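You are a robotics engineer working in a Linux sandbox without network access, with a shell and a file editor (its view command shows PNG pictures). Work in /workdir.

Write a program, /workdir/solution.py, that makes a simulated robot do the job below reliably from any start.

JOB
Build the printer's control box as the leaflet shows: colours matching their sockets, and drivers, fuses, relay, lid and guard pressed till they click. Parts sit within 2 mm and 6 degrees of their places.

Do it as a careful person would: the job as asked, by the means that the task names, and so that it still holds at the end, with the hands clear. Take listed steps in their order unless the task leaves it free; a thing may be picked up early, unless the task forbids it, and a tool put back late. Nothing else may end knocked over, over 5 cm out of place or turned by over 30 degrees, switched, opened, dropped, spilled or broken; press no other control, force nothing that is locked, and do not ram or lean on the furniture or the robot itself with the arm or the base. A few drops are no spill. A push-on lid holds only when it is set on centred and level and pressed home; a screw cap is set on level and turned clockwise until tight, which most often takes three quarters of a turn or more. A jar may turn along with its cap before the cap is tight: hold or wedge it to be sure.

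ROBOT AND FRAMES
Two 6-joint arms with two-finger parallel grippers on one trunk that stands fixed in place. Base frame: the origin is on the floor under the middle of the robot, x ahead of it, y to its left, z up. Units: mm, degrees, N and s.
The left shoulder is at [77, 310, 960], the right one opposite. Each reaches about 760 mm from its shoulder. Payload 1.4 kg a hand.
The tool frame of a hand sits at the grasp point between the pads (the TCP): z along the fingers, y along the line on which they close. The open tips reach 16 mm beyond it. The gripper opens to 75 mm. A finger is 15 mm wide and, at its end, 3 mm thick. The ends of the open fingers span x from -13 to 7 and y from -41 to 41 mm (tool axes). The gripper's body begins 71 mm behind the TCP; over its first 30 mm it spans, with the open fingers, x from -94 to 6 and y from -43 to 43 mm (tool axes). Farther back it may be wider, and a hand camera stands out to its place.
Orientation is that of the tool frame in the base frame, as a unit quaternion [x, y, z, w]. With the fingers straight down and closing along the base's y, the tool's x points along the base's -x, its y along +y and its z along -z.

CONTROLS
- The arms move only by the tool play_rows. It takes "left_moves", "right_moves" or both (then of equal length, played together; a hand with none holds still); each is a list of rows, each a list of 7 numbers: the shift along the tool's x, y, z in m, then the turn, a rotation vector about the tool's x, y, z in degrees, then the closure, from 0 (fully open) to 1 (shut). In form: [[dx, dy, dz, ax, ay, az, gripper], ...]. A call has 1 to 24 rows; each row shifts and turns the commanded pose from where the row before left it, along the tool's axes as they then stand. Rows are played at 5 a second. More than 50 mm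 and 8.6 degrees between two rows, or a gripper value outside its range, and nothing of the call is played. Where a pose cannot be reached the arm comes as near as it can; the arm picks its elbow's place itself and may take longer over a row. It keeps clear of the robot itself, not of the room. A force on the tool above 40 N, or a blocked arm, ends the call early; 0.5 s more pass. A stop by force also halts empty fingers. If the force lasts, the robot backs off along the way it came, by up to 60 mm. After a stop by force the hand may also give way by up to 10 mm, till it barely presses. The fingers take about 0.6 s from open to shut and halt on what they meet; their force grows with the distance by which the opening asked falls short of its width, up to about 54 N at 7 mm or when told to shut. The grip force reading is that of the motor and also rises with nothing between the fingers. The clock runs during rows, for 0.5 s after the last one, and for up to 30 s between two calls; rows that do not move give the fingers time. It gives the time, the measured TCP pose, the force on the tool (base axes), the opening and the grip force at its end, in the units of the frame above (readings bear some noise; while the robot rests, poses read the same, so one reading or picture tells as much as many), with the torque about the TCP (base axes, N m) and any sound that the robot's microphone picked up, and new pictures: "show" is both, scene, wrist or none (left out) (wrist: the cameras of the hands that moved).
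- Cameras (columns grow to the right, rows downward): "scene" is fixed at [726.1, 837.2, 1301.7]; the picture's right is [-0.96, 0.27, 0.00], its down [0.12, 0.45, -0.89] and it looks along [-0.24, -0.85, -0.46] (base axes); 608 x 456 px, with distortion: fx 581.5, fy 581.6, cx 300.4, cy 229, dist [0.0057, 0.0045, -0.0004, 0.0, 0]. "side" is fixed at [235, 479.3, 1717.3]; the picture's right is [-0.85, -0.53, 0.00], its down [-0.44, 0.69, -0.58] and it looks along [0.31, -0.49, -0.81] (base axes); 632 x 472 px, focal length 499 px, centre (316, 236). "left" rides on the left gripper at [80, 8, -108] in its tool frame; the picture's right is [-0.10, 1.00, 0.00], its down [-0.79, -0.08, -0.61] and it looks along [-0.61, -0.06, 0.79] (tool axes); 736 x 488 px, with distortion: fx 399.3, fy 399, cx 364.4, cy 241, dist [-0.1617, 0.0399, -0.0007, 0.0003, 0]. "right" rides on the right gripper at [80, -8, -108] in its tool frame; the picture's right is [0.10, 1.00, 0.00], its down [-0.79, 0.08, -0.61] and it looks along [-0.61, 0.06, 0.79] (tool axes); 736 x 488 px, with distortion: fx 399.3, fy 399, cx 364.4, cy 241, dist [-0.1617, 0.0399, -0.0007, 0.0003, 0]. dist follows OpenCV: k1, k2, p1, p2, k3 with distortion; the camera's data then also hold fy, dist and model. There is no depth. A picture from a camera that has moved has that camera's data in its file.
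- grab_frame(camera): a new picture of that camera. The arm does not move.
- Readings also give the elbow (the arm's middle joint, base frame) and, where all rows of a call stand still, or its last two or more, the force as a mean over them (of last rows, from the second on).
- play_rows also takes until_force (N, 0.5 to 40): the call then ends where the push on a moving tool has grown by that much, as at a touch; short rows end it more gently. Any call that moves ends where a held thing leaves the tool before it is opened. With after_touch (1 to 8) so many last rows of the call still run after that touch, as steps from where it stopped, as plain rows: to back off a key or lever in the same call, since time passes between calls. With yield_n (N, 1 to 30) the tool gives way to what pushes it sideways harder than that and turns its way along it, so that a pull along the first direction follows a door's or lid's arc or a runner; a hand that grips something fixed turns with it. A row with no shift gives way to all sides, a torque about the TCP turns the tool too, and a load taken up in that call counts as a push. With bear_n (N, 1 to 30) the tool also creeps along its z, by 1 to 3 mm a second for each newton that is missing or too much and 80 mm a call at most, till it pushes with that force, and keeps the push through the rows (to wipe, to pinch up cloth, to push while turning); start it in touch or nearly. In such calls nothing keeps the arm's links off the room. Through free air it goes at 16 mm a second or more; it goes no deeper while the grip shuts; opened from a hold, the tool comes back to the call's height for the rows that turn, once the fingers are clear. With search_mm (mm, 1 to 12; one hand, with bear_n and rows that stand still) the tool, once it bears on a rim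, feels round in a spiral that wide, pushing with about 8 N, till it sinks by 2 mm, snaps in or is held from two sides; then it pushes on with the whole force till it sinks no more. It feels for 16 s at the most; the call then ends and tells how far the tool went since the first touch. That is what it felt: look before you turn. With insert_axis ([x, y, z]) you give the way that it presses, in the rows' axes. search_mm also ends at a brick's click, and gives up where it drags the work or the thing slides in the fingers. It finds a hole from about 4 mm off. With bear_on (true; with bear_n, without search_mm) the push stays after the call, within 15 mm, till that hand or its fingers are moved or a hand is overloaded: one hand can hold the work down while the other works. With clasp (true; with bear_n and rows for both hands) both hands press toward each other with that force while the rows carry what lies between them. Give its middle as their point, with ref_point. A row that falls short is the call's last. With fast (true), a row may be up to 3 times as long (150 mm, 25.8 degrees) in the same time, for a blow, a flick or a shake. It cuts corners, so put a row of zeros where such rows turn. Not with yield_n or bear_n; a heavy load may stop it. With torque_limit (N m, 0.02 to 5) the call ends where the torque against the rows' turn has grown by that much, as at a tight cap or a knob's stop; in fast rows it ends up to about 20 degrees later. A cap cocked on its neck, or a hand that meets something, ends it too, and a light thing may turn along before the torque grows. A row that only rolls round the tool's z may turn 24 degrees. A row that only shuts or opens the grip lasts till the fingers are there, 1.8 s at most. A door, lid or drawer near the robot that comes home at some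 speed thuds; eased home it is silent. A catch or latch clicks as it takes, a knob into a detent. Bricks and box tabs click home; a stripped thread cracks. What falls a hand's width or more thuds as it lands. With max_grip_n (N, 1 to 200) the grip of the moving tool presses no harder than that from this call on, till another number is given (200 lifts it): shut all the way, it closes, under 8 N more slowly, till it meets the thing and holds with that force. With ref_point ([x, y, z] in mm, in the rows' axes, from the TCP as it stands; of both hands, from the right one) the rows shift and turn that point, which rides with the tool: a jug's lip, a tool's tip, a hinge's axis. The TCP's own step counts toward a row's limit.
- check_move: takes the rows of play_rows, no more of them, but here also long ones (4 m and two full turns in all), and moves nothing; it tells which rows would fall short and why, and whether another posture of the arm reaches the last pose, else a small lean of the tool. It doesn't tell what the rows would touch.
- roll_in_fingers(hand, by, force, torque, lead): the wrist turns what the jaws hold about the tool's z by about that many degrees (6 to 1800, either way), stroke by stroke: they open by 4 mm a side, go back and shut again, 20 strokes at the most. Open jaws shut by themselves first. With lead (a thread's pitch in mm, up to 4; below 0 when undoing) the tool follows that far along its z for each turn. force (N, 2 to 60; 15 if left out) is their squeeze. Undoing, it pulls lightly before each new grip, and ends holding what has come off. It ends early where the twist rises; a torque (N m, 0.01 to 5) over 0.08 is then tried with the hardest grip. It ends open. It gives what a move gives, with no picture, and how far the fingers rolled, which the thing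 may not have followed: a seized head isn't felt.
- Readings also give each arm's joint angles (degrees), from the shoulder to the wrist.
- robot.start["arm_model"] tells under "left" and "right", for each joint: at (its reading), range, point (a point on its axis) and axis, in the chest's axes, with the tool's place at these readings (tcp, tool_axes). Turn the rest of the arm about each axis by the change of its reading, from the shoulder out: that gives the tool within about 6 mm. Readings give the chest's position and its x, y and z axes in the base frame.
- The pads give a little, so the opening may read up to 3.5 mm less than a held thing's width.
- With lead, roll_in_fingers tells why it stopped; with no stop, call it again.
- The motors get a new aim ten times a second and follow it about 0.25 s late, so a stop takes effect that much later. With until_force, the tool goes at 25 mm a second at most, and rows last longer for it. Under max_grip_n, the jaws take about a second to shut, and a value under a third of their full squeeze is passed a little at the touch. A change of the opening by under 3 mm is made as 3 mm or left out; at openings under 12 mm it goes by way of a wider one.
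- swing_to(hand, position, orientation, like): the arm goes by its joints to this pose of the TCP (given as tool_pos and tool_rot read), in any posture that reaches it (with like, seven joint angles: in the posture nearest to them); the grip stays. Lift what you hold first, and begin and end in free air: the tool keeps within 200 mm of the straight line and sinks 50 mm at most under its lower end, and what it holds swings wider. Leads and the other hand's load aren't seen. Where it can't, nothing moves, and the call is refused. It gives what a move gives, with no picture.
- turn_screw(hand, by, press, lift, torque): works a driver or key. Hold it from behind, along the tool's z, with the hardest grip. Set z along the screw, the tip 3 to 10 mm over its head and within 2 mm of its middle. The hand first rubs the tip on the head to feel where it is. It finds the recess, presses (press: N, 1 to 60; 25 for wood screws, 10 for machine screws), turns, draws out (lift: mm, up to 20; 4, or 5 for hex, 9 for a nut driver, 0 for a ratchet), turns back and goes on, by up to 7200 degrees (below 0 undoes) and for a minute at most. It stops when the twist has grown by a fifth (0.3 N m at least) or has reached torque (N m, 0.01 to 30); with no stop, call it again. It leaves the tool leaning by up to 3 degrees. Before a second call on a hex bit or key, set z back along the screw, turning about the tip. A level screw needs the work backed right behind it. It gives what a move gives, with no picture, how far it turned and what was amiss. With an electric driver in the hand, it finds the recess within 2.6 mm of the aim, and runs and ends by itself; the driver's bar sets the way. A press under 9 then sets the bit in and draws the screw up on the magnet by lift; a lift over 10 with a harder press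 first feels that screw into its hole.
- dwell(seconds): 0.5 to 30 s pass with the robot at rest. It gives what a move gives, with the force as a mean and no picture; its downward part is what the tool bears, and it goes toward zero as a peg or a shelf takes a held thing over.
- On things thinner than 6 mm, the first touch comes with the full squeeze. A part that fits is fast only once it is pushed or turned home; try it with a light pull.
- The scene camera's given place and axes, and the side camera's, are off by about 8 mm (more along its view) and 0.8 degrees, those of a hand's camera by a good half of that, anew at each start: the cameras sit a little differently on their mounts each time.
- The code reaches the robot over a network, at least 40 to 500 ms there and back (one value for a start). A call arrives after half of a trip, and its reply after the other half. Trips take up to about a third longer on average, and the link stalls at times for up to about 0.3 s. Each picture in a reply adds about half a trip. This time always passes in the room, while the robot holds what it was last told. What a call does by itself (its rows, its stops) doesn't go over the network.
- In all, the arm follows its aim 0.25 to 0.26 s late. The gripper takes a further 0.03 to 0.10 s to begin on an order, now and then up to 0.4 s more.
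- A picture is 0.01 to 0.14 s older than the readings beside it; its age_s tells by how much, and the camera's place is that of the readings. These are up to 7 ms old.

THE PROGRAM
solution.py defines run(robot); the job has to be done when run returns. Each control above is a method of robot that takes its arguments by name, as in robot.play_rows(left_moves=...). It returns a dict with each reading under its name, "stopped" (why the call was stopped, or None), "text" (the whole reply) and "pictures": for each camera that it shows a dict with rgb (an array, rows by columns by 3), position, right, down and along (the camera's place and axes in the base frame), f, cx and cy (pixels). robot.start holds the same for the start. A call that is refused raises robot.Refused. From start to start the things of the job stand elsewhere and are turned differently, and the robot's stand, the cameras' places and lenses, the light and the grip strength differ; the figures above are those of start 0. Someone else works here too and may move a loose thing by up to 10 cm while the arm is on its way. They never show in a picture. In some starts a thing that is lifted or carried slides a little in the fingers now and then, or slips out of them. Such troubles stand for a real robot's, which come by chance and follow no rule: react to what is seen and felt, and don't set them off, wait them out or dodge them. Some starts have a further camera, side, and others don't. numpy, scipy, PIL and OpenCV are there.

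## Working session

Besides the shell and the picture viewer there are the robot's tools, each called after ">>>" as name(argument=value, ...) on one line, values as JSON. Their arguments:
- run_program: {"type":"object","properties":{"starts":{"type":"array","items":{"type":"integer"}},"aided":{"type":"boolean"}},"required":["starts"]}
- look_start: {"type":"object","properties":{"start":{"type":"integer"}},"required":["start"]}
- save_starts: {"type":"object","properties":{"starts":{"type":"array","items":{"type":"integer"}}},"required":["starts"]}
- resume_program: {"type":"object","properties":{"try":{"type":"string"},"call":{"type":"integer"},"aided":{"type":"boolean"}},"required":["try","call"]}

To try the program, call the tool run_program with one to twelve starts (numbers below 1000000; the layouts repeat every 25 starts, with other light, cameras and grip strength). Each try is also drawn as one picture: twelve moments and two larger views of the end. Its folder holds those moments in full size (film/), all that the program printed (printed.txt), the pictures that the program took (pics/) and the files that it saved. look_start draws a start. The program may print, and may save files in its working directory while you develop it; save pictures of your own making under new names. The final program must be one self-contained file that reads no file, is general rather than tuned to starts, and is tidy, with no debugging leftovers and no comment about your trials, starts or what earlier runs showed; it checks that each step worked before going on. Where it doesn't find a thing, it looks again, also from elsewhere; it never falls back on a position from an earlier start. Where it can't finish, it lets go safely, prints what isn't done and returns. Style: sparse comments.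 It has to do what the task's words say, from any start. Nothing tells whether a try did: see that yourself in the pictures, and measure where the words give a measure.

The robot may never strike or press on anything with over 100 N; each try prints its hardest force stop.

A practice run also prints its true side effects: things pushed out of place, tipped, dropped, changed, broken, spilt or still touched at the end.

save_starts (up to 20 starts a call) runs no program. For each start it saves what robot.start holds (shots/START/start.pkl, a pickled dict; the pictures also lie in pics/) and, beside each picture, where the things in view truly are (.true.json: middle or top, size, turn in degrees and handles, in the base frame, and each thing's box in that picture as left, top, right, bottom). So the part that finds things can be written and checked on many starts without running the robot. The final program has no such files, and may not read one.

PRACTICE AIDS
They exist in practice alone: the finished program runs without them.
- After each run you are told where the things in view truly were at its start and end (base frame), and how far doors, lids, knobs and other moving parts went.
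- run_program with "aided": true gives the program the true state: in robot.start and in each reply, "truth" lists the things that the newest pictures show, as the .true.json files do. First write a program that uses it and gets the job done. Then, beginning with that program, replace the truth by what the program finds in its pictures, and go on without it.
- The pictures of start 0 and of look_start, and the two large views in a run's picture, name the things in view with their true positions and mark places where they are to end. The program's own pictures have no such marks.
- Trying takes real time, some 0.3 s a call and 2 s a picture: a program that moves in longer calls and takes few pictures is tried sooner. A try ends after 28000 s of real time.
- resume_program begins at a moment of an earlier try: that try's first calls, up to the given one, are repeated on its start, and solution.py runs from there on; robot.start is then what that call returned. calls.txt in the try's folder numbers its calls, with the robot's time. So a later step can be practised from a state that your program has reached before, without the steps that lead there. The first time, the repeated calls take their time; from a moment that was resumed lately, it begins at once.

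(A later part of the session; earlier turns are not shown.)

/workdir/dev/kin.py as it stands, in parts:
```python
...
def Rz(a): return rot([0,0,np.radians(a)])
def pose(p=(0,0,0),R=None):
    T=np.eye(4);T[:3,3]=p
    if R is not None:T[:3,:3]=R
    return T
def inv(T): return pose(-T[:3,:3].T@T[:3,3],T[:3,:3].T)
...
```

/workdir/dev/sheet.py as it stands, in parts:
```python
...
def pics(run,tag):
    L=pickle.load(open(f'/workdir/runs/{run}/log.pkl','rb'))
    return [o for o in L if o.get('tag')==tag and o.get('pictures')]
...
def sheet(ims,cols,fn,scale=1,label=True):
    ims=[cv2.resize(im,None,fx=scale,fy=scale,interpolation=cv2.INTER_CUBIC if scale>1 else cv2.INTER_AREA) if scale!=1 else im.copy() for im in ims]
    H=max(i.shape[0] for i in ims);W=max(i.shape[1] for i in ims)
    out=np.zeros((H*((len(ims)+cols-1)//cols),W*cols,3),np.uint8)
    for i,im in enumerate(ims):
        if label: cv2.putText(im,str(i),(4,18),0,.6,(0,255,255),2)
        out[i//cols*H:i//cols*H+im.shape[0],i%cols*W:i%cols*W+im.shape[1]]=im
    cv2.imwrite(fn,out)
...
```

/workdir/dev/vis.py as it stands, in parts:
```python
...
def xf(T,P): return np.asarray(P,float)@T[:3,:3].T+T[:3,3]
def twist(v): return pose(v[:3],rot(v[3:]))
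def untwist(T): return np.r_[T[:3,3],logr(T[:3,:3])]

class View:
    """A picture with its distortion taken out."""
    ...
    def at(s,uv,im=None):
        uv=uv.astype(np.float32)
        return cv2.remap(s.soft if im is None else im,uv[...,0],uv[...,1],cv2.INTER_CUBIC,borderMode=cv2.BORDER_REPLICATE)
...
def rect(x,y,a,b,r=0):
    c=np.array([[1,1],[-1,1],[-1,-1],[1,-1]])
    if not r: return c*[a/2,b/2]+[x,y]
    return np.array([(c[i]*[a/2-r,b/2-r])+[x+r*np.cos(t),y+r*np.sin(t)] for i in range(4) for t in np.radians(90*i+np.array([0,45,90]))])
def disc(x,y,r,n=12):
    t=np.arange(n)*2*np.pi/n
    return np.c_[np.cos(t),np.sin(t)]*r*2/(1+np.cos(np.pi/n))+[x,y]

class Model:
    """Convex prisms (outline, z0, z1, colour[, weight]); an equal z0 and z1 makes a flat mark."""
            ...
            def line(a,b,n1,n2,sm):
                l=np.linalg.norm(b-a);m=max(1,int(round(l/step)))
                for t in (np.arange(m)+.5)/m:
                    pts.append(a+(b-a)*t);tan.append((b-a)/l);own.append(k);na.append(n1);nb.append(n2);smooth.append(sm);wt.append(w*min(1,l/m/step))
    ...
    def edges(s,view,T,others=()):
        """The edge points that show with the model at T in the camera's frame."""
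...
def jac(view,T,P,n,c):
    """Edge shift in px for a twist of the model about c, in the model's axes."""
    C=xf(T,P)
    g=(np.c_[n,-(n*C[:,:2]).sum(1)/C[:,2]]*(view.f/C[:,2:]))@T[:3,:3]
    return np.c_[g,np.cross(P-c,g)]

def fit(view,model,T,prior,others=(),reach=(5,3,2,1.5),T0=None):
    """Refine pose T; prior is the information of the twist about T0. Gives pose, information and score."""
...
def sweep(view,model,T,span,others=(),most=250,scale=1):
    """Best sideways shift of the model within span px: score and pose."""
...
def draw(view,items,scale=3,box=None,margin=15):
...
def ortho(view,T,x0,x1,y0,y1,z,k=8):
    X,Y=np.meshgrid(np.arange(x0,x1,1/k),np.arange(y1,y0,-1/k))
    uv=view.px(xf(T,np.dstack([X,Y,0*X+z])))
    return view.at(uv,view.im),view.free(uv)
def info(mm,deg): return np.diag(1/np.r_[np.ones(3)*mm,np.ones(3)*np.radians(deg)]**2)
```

```bash
cd /workdir; cat >> dev/sheet.py <<'E'
def grid(im,x0,x1,y0,y1,k,step=10):
    im=np.ascontiguousarray(im.clip(0,255).astype(np.uint8)[...,::-1])
    ov=im.copy()
    for x in np.arange(np.ceil(x0/step)*step,x1,step):
        u=int(round((x-x0)*k));cv2.line(ov,(u,0),(u,im.shape[0]),(255,255,0),1);cv2.putText(im,'%g'%x,(u+2,12),0,.45,(0,255,255),1)
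    for y in np.arange(np.ceil(y0/step)*step,y1,step):
        u=int(round((y1-y)*k));cv2.line(ov,(0,u),(im.shape[1],u),(255,255,0),1);cv2.putText(im,'%g'%y,(2,u-2),0,.45,(0,255,255),1)
    return cv2.addWeighted(im,.75,ov,.25,0)
def mosaic(VT,box,z,k):
    from vis import ortho
    S=[]
    for v,T in VT:
        im,ok=ortho(v,T,*box,z,k);im[~ok]=np.nan;S.append(im)
    import warnings
    with warnings.catch_warnings():
        warnings.simplefilter('ignore');return np.nan_to_num(np.nanmedian(S,0))
E
cat > dev/t2.py <<'E'
import sys,time;sys.path.insert(0,'/workdir/dev')
from vis import *;from sheet import *
P=pics('004_start6','board');Ts=pickle.load(open('v/boardT.pkl','rb'))
VT=[(View(o['pictures']['left']),T) for i,(o,T) in enumerate(zip(P,Ts)) if i in(0,1,3,4,6,9,12,13,16)]
box=(-58,58,-44,44)
sheet([grid(mosaic(VT,box,z,8),*box,8) for z in(1.6,6.6,8.6,21.6)],2,'v/a.png',label=False)
E
python3 dev/t2.py
```

```text
(no output)
```

View /workdir/v/a.png

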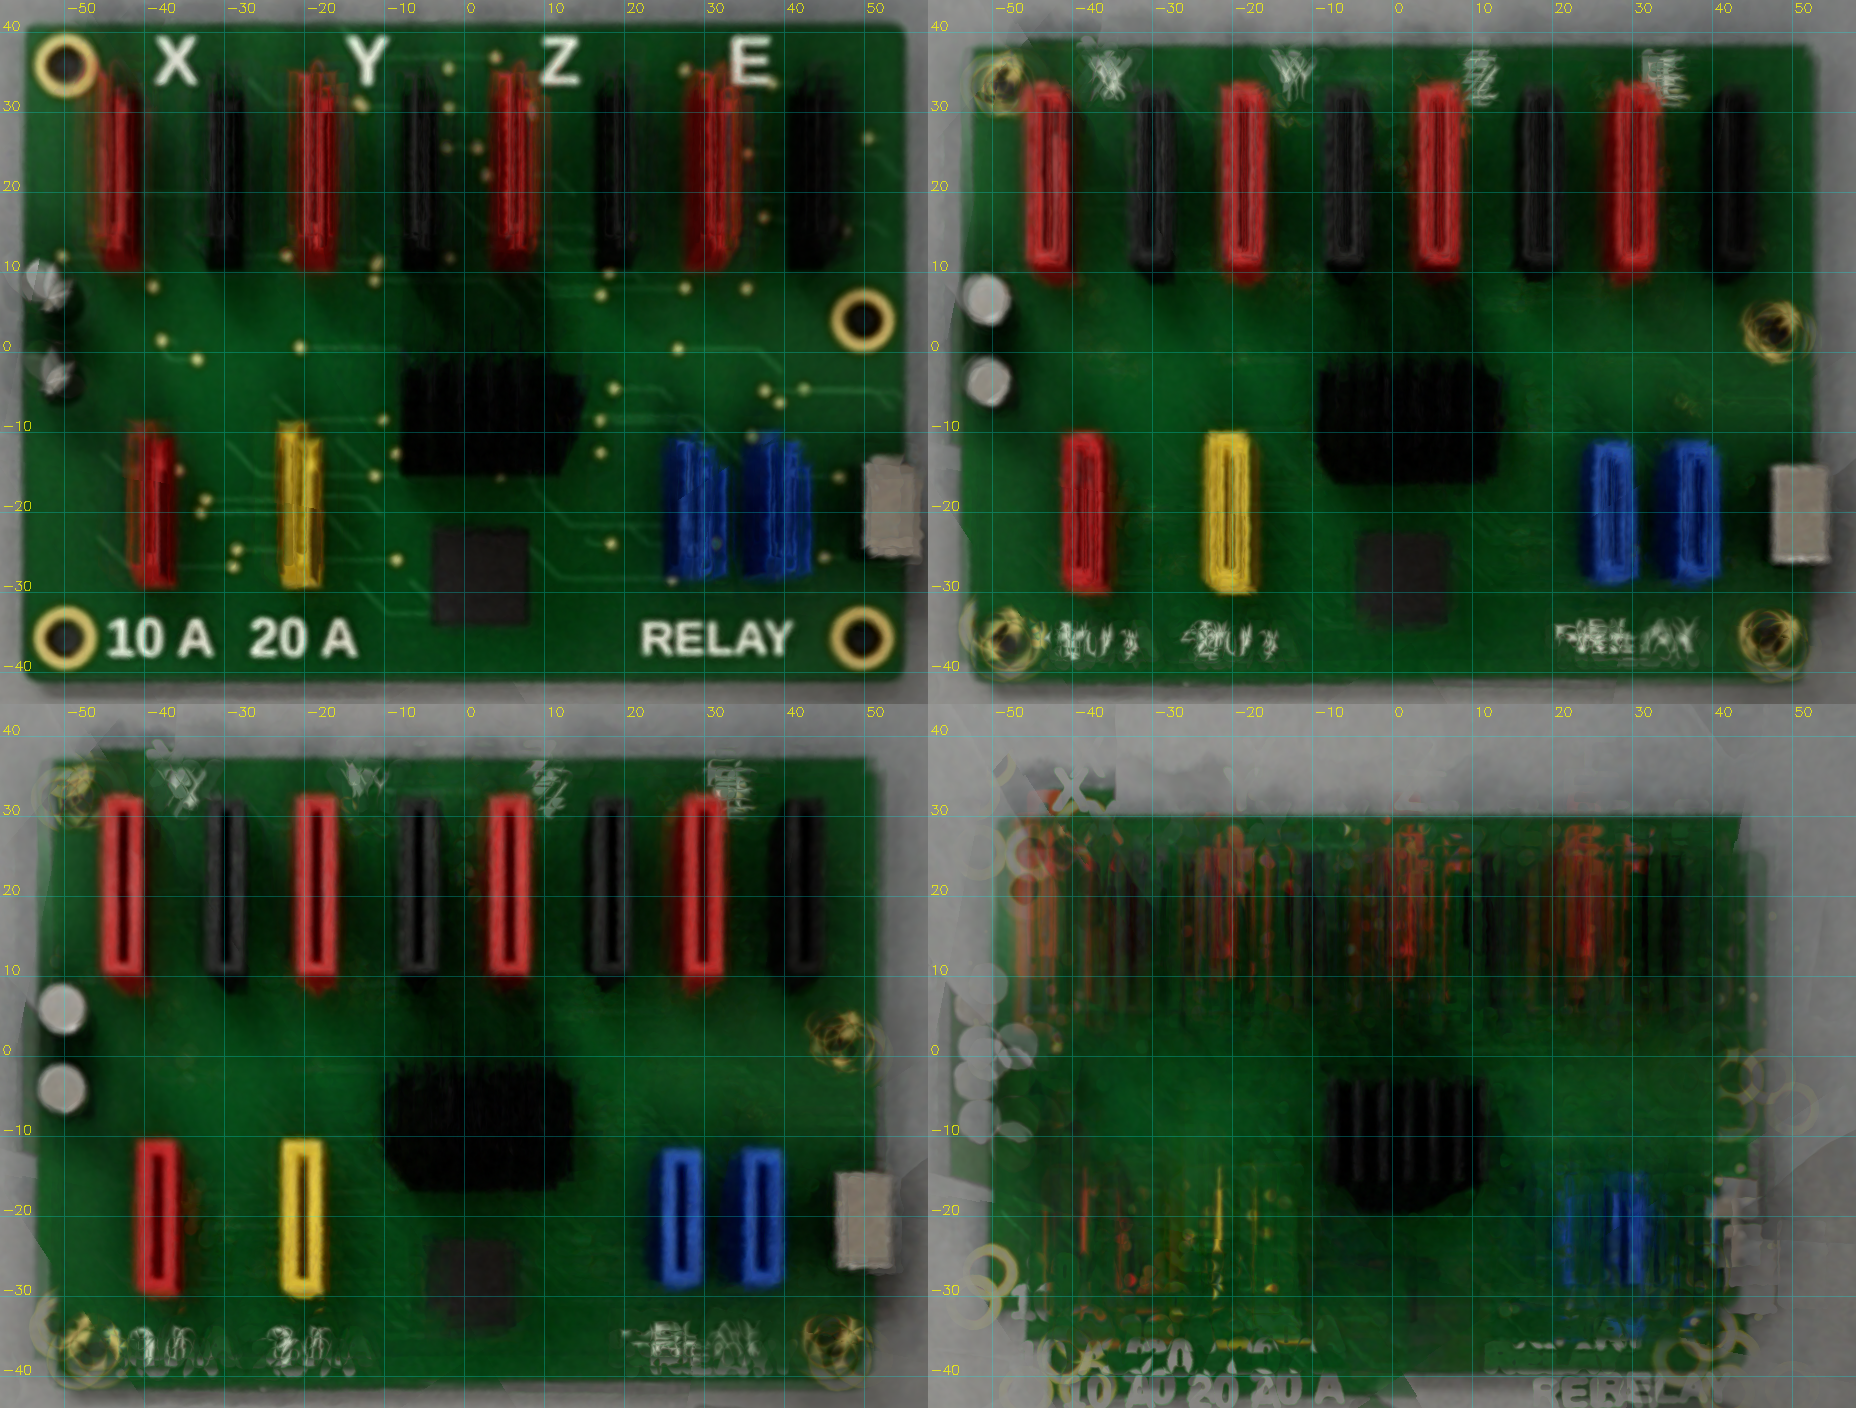

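```bash
cd /workdir; cat > dev/ba.py <<'E'
from vis import *;from sheet import *
np.set_printoptions(precision=2,suppress=True,linewidth=170)
def ba(make,par,VT,fixed=(),iters=6,prior=info(20,5),reach=(3,2,1.5),T0s=None,sig=2.):
    keys=[k for k in par if k not in fixed];par=dict(par);VT=list(VT)
    for it in range(iters):
        M=make(**par);dP=[]
        for k in keys:
            for e in (1e-4,-1e-4):
                M2=make(**{**par,k:par[k]+e})
                if M2.P.shape==M.P.shape: break
            dP.append((M2.P-M.P)/e if M2.P.shape==M.P.shape else 0*M.P)
        dP=np.array(dP);A=np.eye(len(keys)+1)/sig**2;b=np.zeros(len(keys)+1);sc=[];rms=[]
        for j,(v,T) in enumerate(VT):
            T,H,s,E=fit(v,M,T,prior,reach=reach,T0=T0s[j] if T0s else None);VT[j]=(v,T);sc.append(s)
            if E is None: continue
            J=jac(v,T,E['P'],E['n'],np.zeros(3));G=np.einsum('nc,knc->nk',J[:,:3],dP[:,E['i']]);w=E['ww']
            l=lambda s_:v.at((E['goal']+E['n']*s_)[:,None])[:,0].mean(1)
            a_,b_=l(1.5),l(-1.5);G=np.c_[G,-(a_-b_)/(a_+b_+10)]
            Hi=np.linalg.inv((J*w[:,None]).T@J+prior);C=(G*w[:,None]).T@J
            A+=(G*w[:,None]).T@G-C@Hi@C.T;b+=G.T@(w*E['res']);rms.append(np.sqrt((w*E['res']**2).sum()/w.sum()))
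        d=np.linalg.solve(A,b)
        for k,x in zip(keys,d): par[k]+=x*1.3
    print('scores',np.array(sc),'rms',np.mean(rms),'bias px',d[-1])
    print(', '.join('%s=%.2f'%(k,par[k]) for k in par))
    return par,VT
E
cat > dev/t3.py <<'E'
import sys,time;sys.path.insert(0,'/workdir/dev')
from ba import *
GREEN=(20,85,35);RED=(190,40,40);BLACK=(25,25,25);YEL=(215,185,50);BLUE=(30,75,185);GOLD=(200,170,100);DARK=(5,5,5);STEEL=(170,165,160)
def make(t,zs,dx,dp,dh,dy,sw,sl,qw,ql,f1,f2,fy,fw,fl,fz,gl,gw,r1,r2,ry,rl,rz,hl,hx,hy,hw,hd,hz,ring,hole,ox,oy,o2,cx,cy,cs,cz,ux,uw,ul,uz,kx,k1,k2,kr,kz,L,W):
    p=[(rect(0,0,L,W,2),0,t,GREEN)]
    for x,y in((-ox,-oy),(ox,-oy),(-ox,oy),(ox,o2)): p+=[(disc(x,y,ring),t,t,GOLD),(disc(x,y,hole),t,t,DARK)]
    def strip(x,y,w,l,z,c,a,b): return [(rect(x,y,w,l),t,z,c),(rect(x,y,a,b),z,z,DARK)]
    for i in range(4):
        x=dx+(i-1.5)*dp
        p+=strip(x-dh,dy,sw,sl,zs,RED,qw,ql)+strip(x+dh,dy,sw,sl,zs,BLACK,qw,ql)
    p+=strip(f1,fy,fw,fl,fz,RED,gw,gl)+strip(f2,fy,fw,fl,fz,YEL,gw,gl)+strip(r1,ry,fw,rl,rz,BLUE,gw,hl)+strip(r2,ry,fw,rl,rz,BLUE,gw,hl)
    p+=[(rect(hx,hy,hw,hd),t,hz,DARK),(rect(cx,cy,cs,cs),t,cz,BLACK),(rect(ux,-20,uw,ul),t,uz,STEEL),(disc(kx,k1,kr),t,kz,STEEL,.3),(disc(kx,k2,kr),t,kz,STEEL,.3)]
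    return Model(p,2)
par=dict(t=1.6,zs=8.6,dx=-.5,dp=24,dh=6.35,dy=21.5,sw=5,sl=22.5,qw=1.6,ql=19,f1=-38.3,f2=-20.3,fy=-20,fw=5.2,fl=19.5,fz=8.6,gl=16,gw=1.7,r1=27,r2=37,ry=-20,rl=17,rz=8.6,hl=14,hx=2,hy=-9,hw=20,hd=14,hz=21.6,ring=4,hole=2.2,ox=50,oy=36,o2=4,cx=2,cy=-28,cs=12,cz=2.8,ux=51,uw=7,ul=12,uz=7,kx=-50,k1=6,k2=-4,kr=3,kz=8.6,L=110,W=82)
P=pics('004_start6','board');Ts=pickle.load(open('v/boardT.pkl','rb'))
W=pose([387,133,754],Rz(-88));M=make(**par);VT=[]
for o in P:
    v=View(o['pictures']['left']);T=inv(v.given)@W@twist(np.array([-7,-5,-7,-4.8/57,.8/57,4.2/57]))
    s,T=sweep(v,M,T,40,scale=2);T,H,sc,E=fit(v,M,T,info(20,5),reach=(8,5,3,2));VT.append((v,T))
par,VT=ba(make,par,VT,fixed=('t','ox','oy'))
M=make(**par)
sheet([draw(v,[(M,T)],3) for v,T in [VT[0],VT[15]]],2,'v/a.png')
pickle.dump([T for v,T in VT],open('v/boardT.pkl','wb'))
E
time python3 dev/t3.py
```

```text
scores [0.71 0.74 0.63 0.72 0.71 0.64 0.7  0.7  0.6  0.7  0.66 0.66 0.68 0.74 0.62 0.33 0.7  0.25] rms 0.2362140706456282 bias px 0.18418292277737475
t=1.60, zs=9.18, dx=-0.01, dp=24.21, dh=6.41, dy=21.25, sw=4.66, sl=22.21, qw=1.57, ql=19.38, f1=-38.37, f2=-20.18, fy=-20.23, fw=4.71, fl=18.71, fz=9.29, gl=15.67, gw=1.48, r1=27.23, r2=37.31, ry=-20.21, rl=16.62, rz=9.20, hl=13.48, hx=2.00, hy=-9.15, hw=20.10, hd=13.19, hz=21.81, ring=3.99, hole=2.33, ox=50.00, oy=36.00, o2=3.98, cx=2.02, cy=-28.27, cs=12.07, cz=2.94, ux=51.24, uw=6.70, ul=11.94, uz=6.49, kx=-50.28, k1=6.01, k2=-4.06, kr=2.89, kz=8.66, L=110.61, W=82.52
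real	0m9.537s
user	0m11.539s
sys	0m0.770s
```

View /workdir/v/a.png

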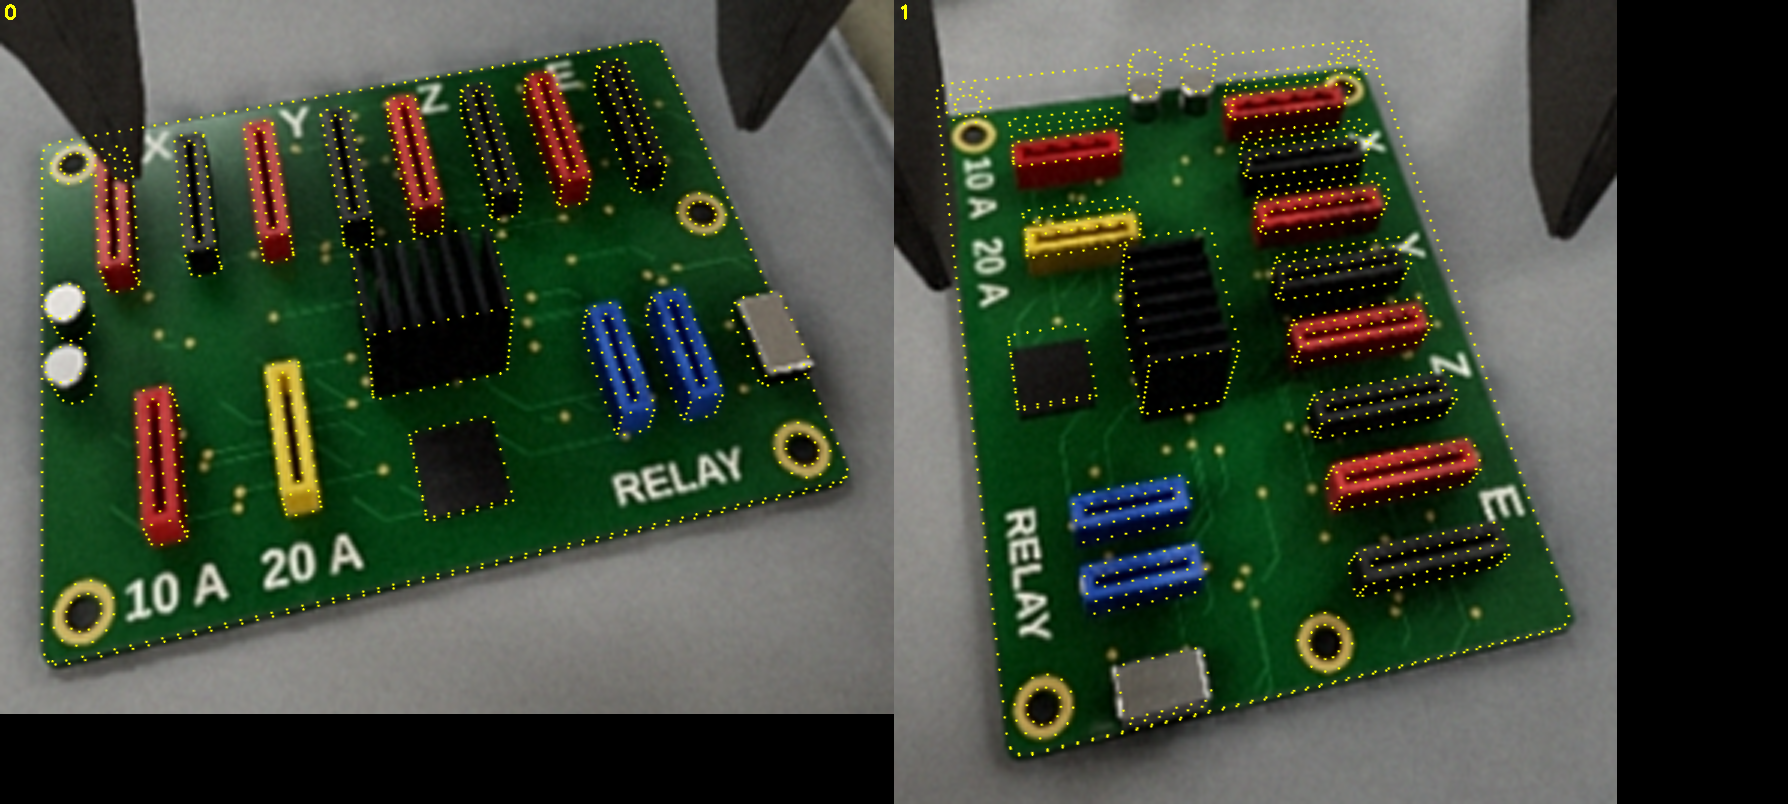

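```bash
cd /workdir; cat >> dev/vis.py <<'E'
def locate(view,model,T,prior,span=20,others=(),scales=(1,),turns=(0,),coarse=1):
    best=[]
    for k in scales:
        for a in turns:
            T1=T@pose(model.centre,Rz(a))@pose(-model.centre);T1[:3,3]+=xf(T,model.centre)*(k-1)
            best.append(sweep(view,model,T1,span,others,scale=coarse))
    best.sort(key=lambda b:-b[0])
    return max((fit(view,model,T1,prior,others,reach=(5*coarse,4,3,2,1.5)) for s,T1 in best[:3]),key=lambda r:r[2])
E
cat > dev/t4.py <<'E'
import sys,time;sys.path.insert(0,'/workdir/dev')
from ba import *
BLUE=(30,75,185);ORANGE=(225,100,30);DARK=(5,5,5);STEEL=(170,165,160);BLACK=(25,25,25)
def case(L,W,H,w,fl,pr,pz,nr,nz,ox,oy,o2):
    p=[(rect(0,0,L-1,W-1),0,fl,BLUE,0)]
    for s in(1,-1): p+=[(rect(0,s*(W-w)/2,L,w),0,H,BLUE),(rect(s*(L-w)/2,0,w,W),0,H,BLUE)]
    for x,y in((-ox,-oy),(ox,-oy),(-ox,oy),(ox,o2)): p+=[(disc(x,y,pr),fl,pz,BLUE),(disc(x,y,nr,8),pz,nz,BLUE)]
    return Model(p,2)
def lid(L,W,H,bx,by,bw,bz,r,px,pr,pz,br):
    p=[(rect(0,0,L,W,2),0,H,ORANGE),(rect(bx,by,bw,bw,br),H,bz,ORANGE),(disc(bx,by,r,24),bz,bz,(120,45,10))]
    p+=[(disc(bx+a*px,by+b*px,pr,8),bz,pz,STEEL) for a in(1,-1) for b in(1,-1)]
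    return Model(p,2)
if __name__=='__main__':
  for tag,make,par,W,fixed in [('case',case,dict(L=124,W=96,H=22,w=2.5,fl=2,pr=4,pz=8,nr=1.6,nz=14,ox=49.5,oy=35.5,o2=4),pose([411,-39,750],Rz(-89)),('L','W')),('lid',lid,dict(L=124,W=96,H=30,bx=0,by=0,bw=50,bz=40,r=17,px=16,pr=1.5,pz=55,br=4),pose([384,-217,754],Rz(33)),('L','W','H'))]:
    M=make(**par);VT=[];out=[]
    for o in pics('004_start6',tag):
        v=View(o['pictures']['right']);T=inv(v.given)@W
        T1,H,sc,E=locate(v,M,T,info(20,5),40,scales=(.94,1,1.06),turns=(-5,0,5),coarse=2);VT.append((v,T1))
        print(sc,untwist(inv(W)@v.given@T1)*[1,1,1,57,57,57]);out.append(draw(v,[(M,T1)],1))
    sheet(out,5,f'v/{tag}.png')
    pickle.dump([T for v,T in VT],open(f'v/{tag}T.pkl','wb'))
  a,b=cv2.imread('v/case.png'),cv2.imread('v/lid.png');sheet([a,b],1,'v/a.png',label=False)
E
time python3 dev/t4.py
```

```text
0.6100579883132425 [-11.24  10.94   0.88   1.18   3.45  -2.75]
0.5792355179688041 [-13.08   7.9    6.44   1.46   4.18  -1.92]
0.6241574608629977 [-18.41   3.83  -0.3    0.76   3.45  -2.4 ]
0.5299064121488091 [-17.31   5.55   4.94   1.51   2.94  -2.63]
0.6447743726233783 [-16.52  -3.01  -1.49   0.57   3.06  -2.47]
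0.637866564303412 [-14.99  -0.67   5.91   0.49   3.35  -2.09]
0.6021435612695979 [-5.05 11.97  3.11  2.18  3.33 -2.9 ]
0.4800107931222206 [-7.37 11.06  4.42  0.32  2.34 -4.04]
0.6443636314799474 [-1.61 10.04  7.17  2.47  3.31 -2.96]
0.5802278896874855 [  8.36 -10.04   3.6   -0.01  -4.01  -3.11]
0.5825243440633324 [ 7.6  -4.87  3.69  0.22 -4.1  -2.57]
0.5863581855745712 [11.89 -6.43  0.99 -0.68 -3.73 -3.06]
0.5430029557181176 [12.71 -3.41  4.16  0.8  -4.37 -2.29]
0.60828862257772 [13.54  0.31 -1.58  1.44 -4.45 -2.77]
0.5555010673318791 [14.19  1.65  5.1   1.42 -3.86 -1.98]
0.6043678452429487 [12.14  8.57 -2.87  1.27 -2.98 -2.67]
0.5629028952263597 [11.65  5.14  4.41  1.8  -3.21 -2.21]
0.5871508408823656 [ 5.78 10.82 -2.16  2.39 -2.27 -2.48]
0.5255413105102823 [ 6.89  6.64  3.97  1.37 -2.49 -2.53]
real	0m9.679s
user	0m8.950s
sys	0m0.991s
```

View /workdir/v/a.png

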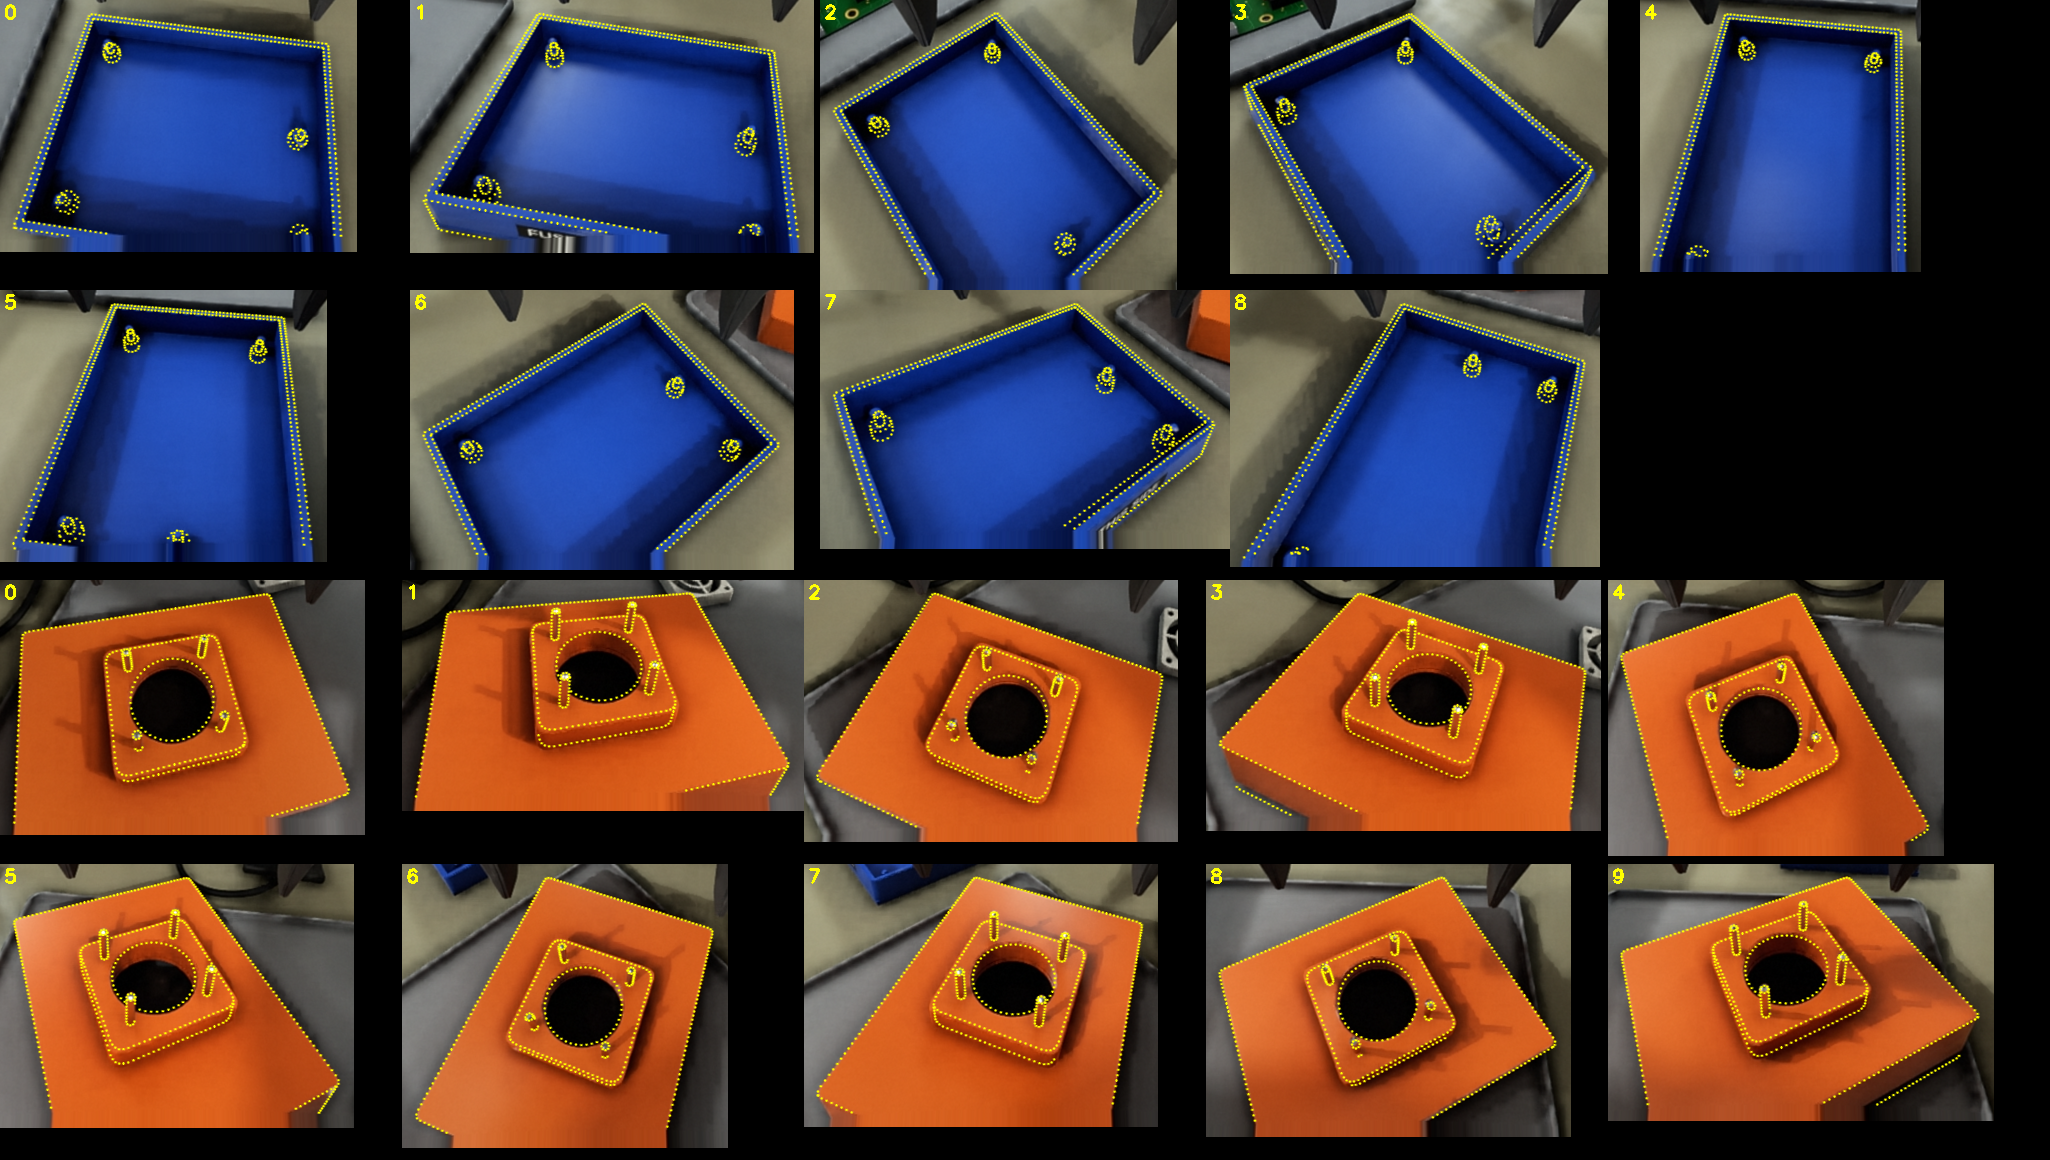

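```bash
cd /workdir; cat > dev/t5.py <<'E'
import sys,time;sys.path.insert(0,'/workdir/dev')
from ba import *
BLUE=(30,75,185);ORANGE=(225,100,30);DARK=(5,5,5);STEEL=(170,165,160);BLACK=(25,25,25)
def case(L,W,H,w,fl,pr,pz,nr,nz,ox,oy,o2):
    p=[(rect(0,0,L,W),0,fl,BLUE)]
    for s in(1,-1): p+=[(rect(0,s*(W-w)/2,L,w),fl,H,BLUE),(rect(s*(L-w)/2,0,w,W-2*w),fl,H,BLUE)]
    for x,y in((-ox,-oy),(ox,-oy),(-ox,oy),(ox,o2)): p+=[(disc(x,y,pr),fl,pz,BLUE),(disc(x,y,nr,8),pz,nz,BLUE)]
    return Model(p,2)
def lid(L,W,H,z0,bx,by,bw,bz,r,px,pr,pz,br):
    p=[(rect(0,0,L,W,2),z0,H,ORANGE),(rect(bx,by,bw,bw,br),H,bz,ORANGE),(disc(bx,by,r,24),bz,bz,(120,45,10))]
    p+=[(disc(bx+a*px,by+b*px,pr,8),bz,pz,STEEL) for a in(1,-1) for b in(1,-1)]
    return Model(p,2)
out=[]
for tag,make,par,fixed in [('case',case,dict(L=124,W=96,H=22,w=2.5,fl=2,pr=4,pz=10,nr=1.8,nz=17,ox=49.5,oy=35.5,o2=4),('L','H')),('lid',lid,dict(L=124,W=96,H=30,z0=4,bx=0,by=0,bw=50,bz=40,r=17,px=16,pr=1.5,pz=55,br=4),('L','H'))]:
    VT=[(View(o['pictures']['right']),T) for o,T in zip(pics('004_start6',tag),pickle.load(open(f'v/{tag}T.pkl','rb')))]
    par,VT=ba(make,par,VT,fixed,reach=(6,3,2,1.5))
    par,VT=ba(make,par,VT,fixed)
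    M=make(**par)
    v,T=VT[7 if tag=='case' else 9]
    a=draw(v,[(M,T)],2.4);E=M.edges(v,T);box=np.r_[np.maximum(E['uv'].min(0)-15,0),E['uv'].max(0)+15].astype(int)
    out+=[a,draw(v,[],2.4,box)]
    pickle.dump([T for v,T in VT],open(f'v/{tag}T.pkl','wb'))
sheet(out,2,'v/a.png')
E
time python3 dev/t5.py
```

```text
scores [0.58 0.54 0.63 0.51 0.63 0.59 0.6  0.56 0.63] rms 0.21741603888576483 bias px 0.07927453086562788
L=124.00, W=95.98, H=22.00, w=2.82, fl=2.24, pr=3.83, pz=10.77, nr=1.74, nz=16.68, ox=49.68, oy=35.68, o2=3.79
scores [0.65 0.59 0.69 0.54 0.63 0.59 0.66 0.58 0.65] rms 0.19978370511362054 bias px 0.1333175604665379
L=124.00, W=96.11, H=22.00, w=3.00, fl=2.24, pr=3.85, pz=10.90, nr=1.76, nz=16.36, ox=49.83, oy=35.81, o2=3.86
scores [0.79 0.68 0.79 0.7  0.81 0.71 0.81 0.69 0.8  0.72] rms 0.1814483516185282 bias px 0.13612007519613362
L=124.00, W=96.11, H=30.00, z0=6.29, bx=0.00, by=-0.02, bw=51.72, bz=40.12, r=17.88, px=16.07, pr=1.39, pz=55.15, br=6.20
scores [0.8  0.71 0.8  0.72 0.84 0.73 0.83 0.72 0.82 0.73] rms 0.17240562918887598 bias px 0.2342730205997516
L=124.00, W=96.02, H=30.00, z0=6.05, bx=0.02, by=-0.02, bw=51.92, bz=39.91, r=18.05, px=16.06, pr=1.42, pz=55.32, br=6.13
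real	0m6.363s
user	0m6.433s
sys	0m0.240s
```

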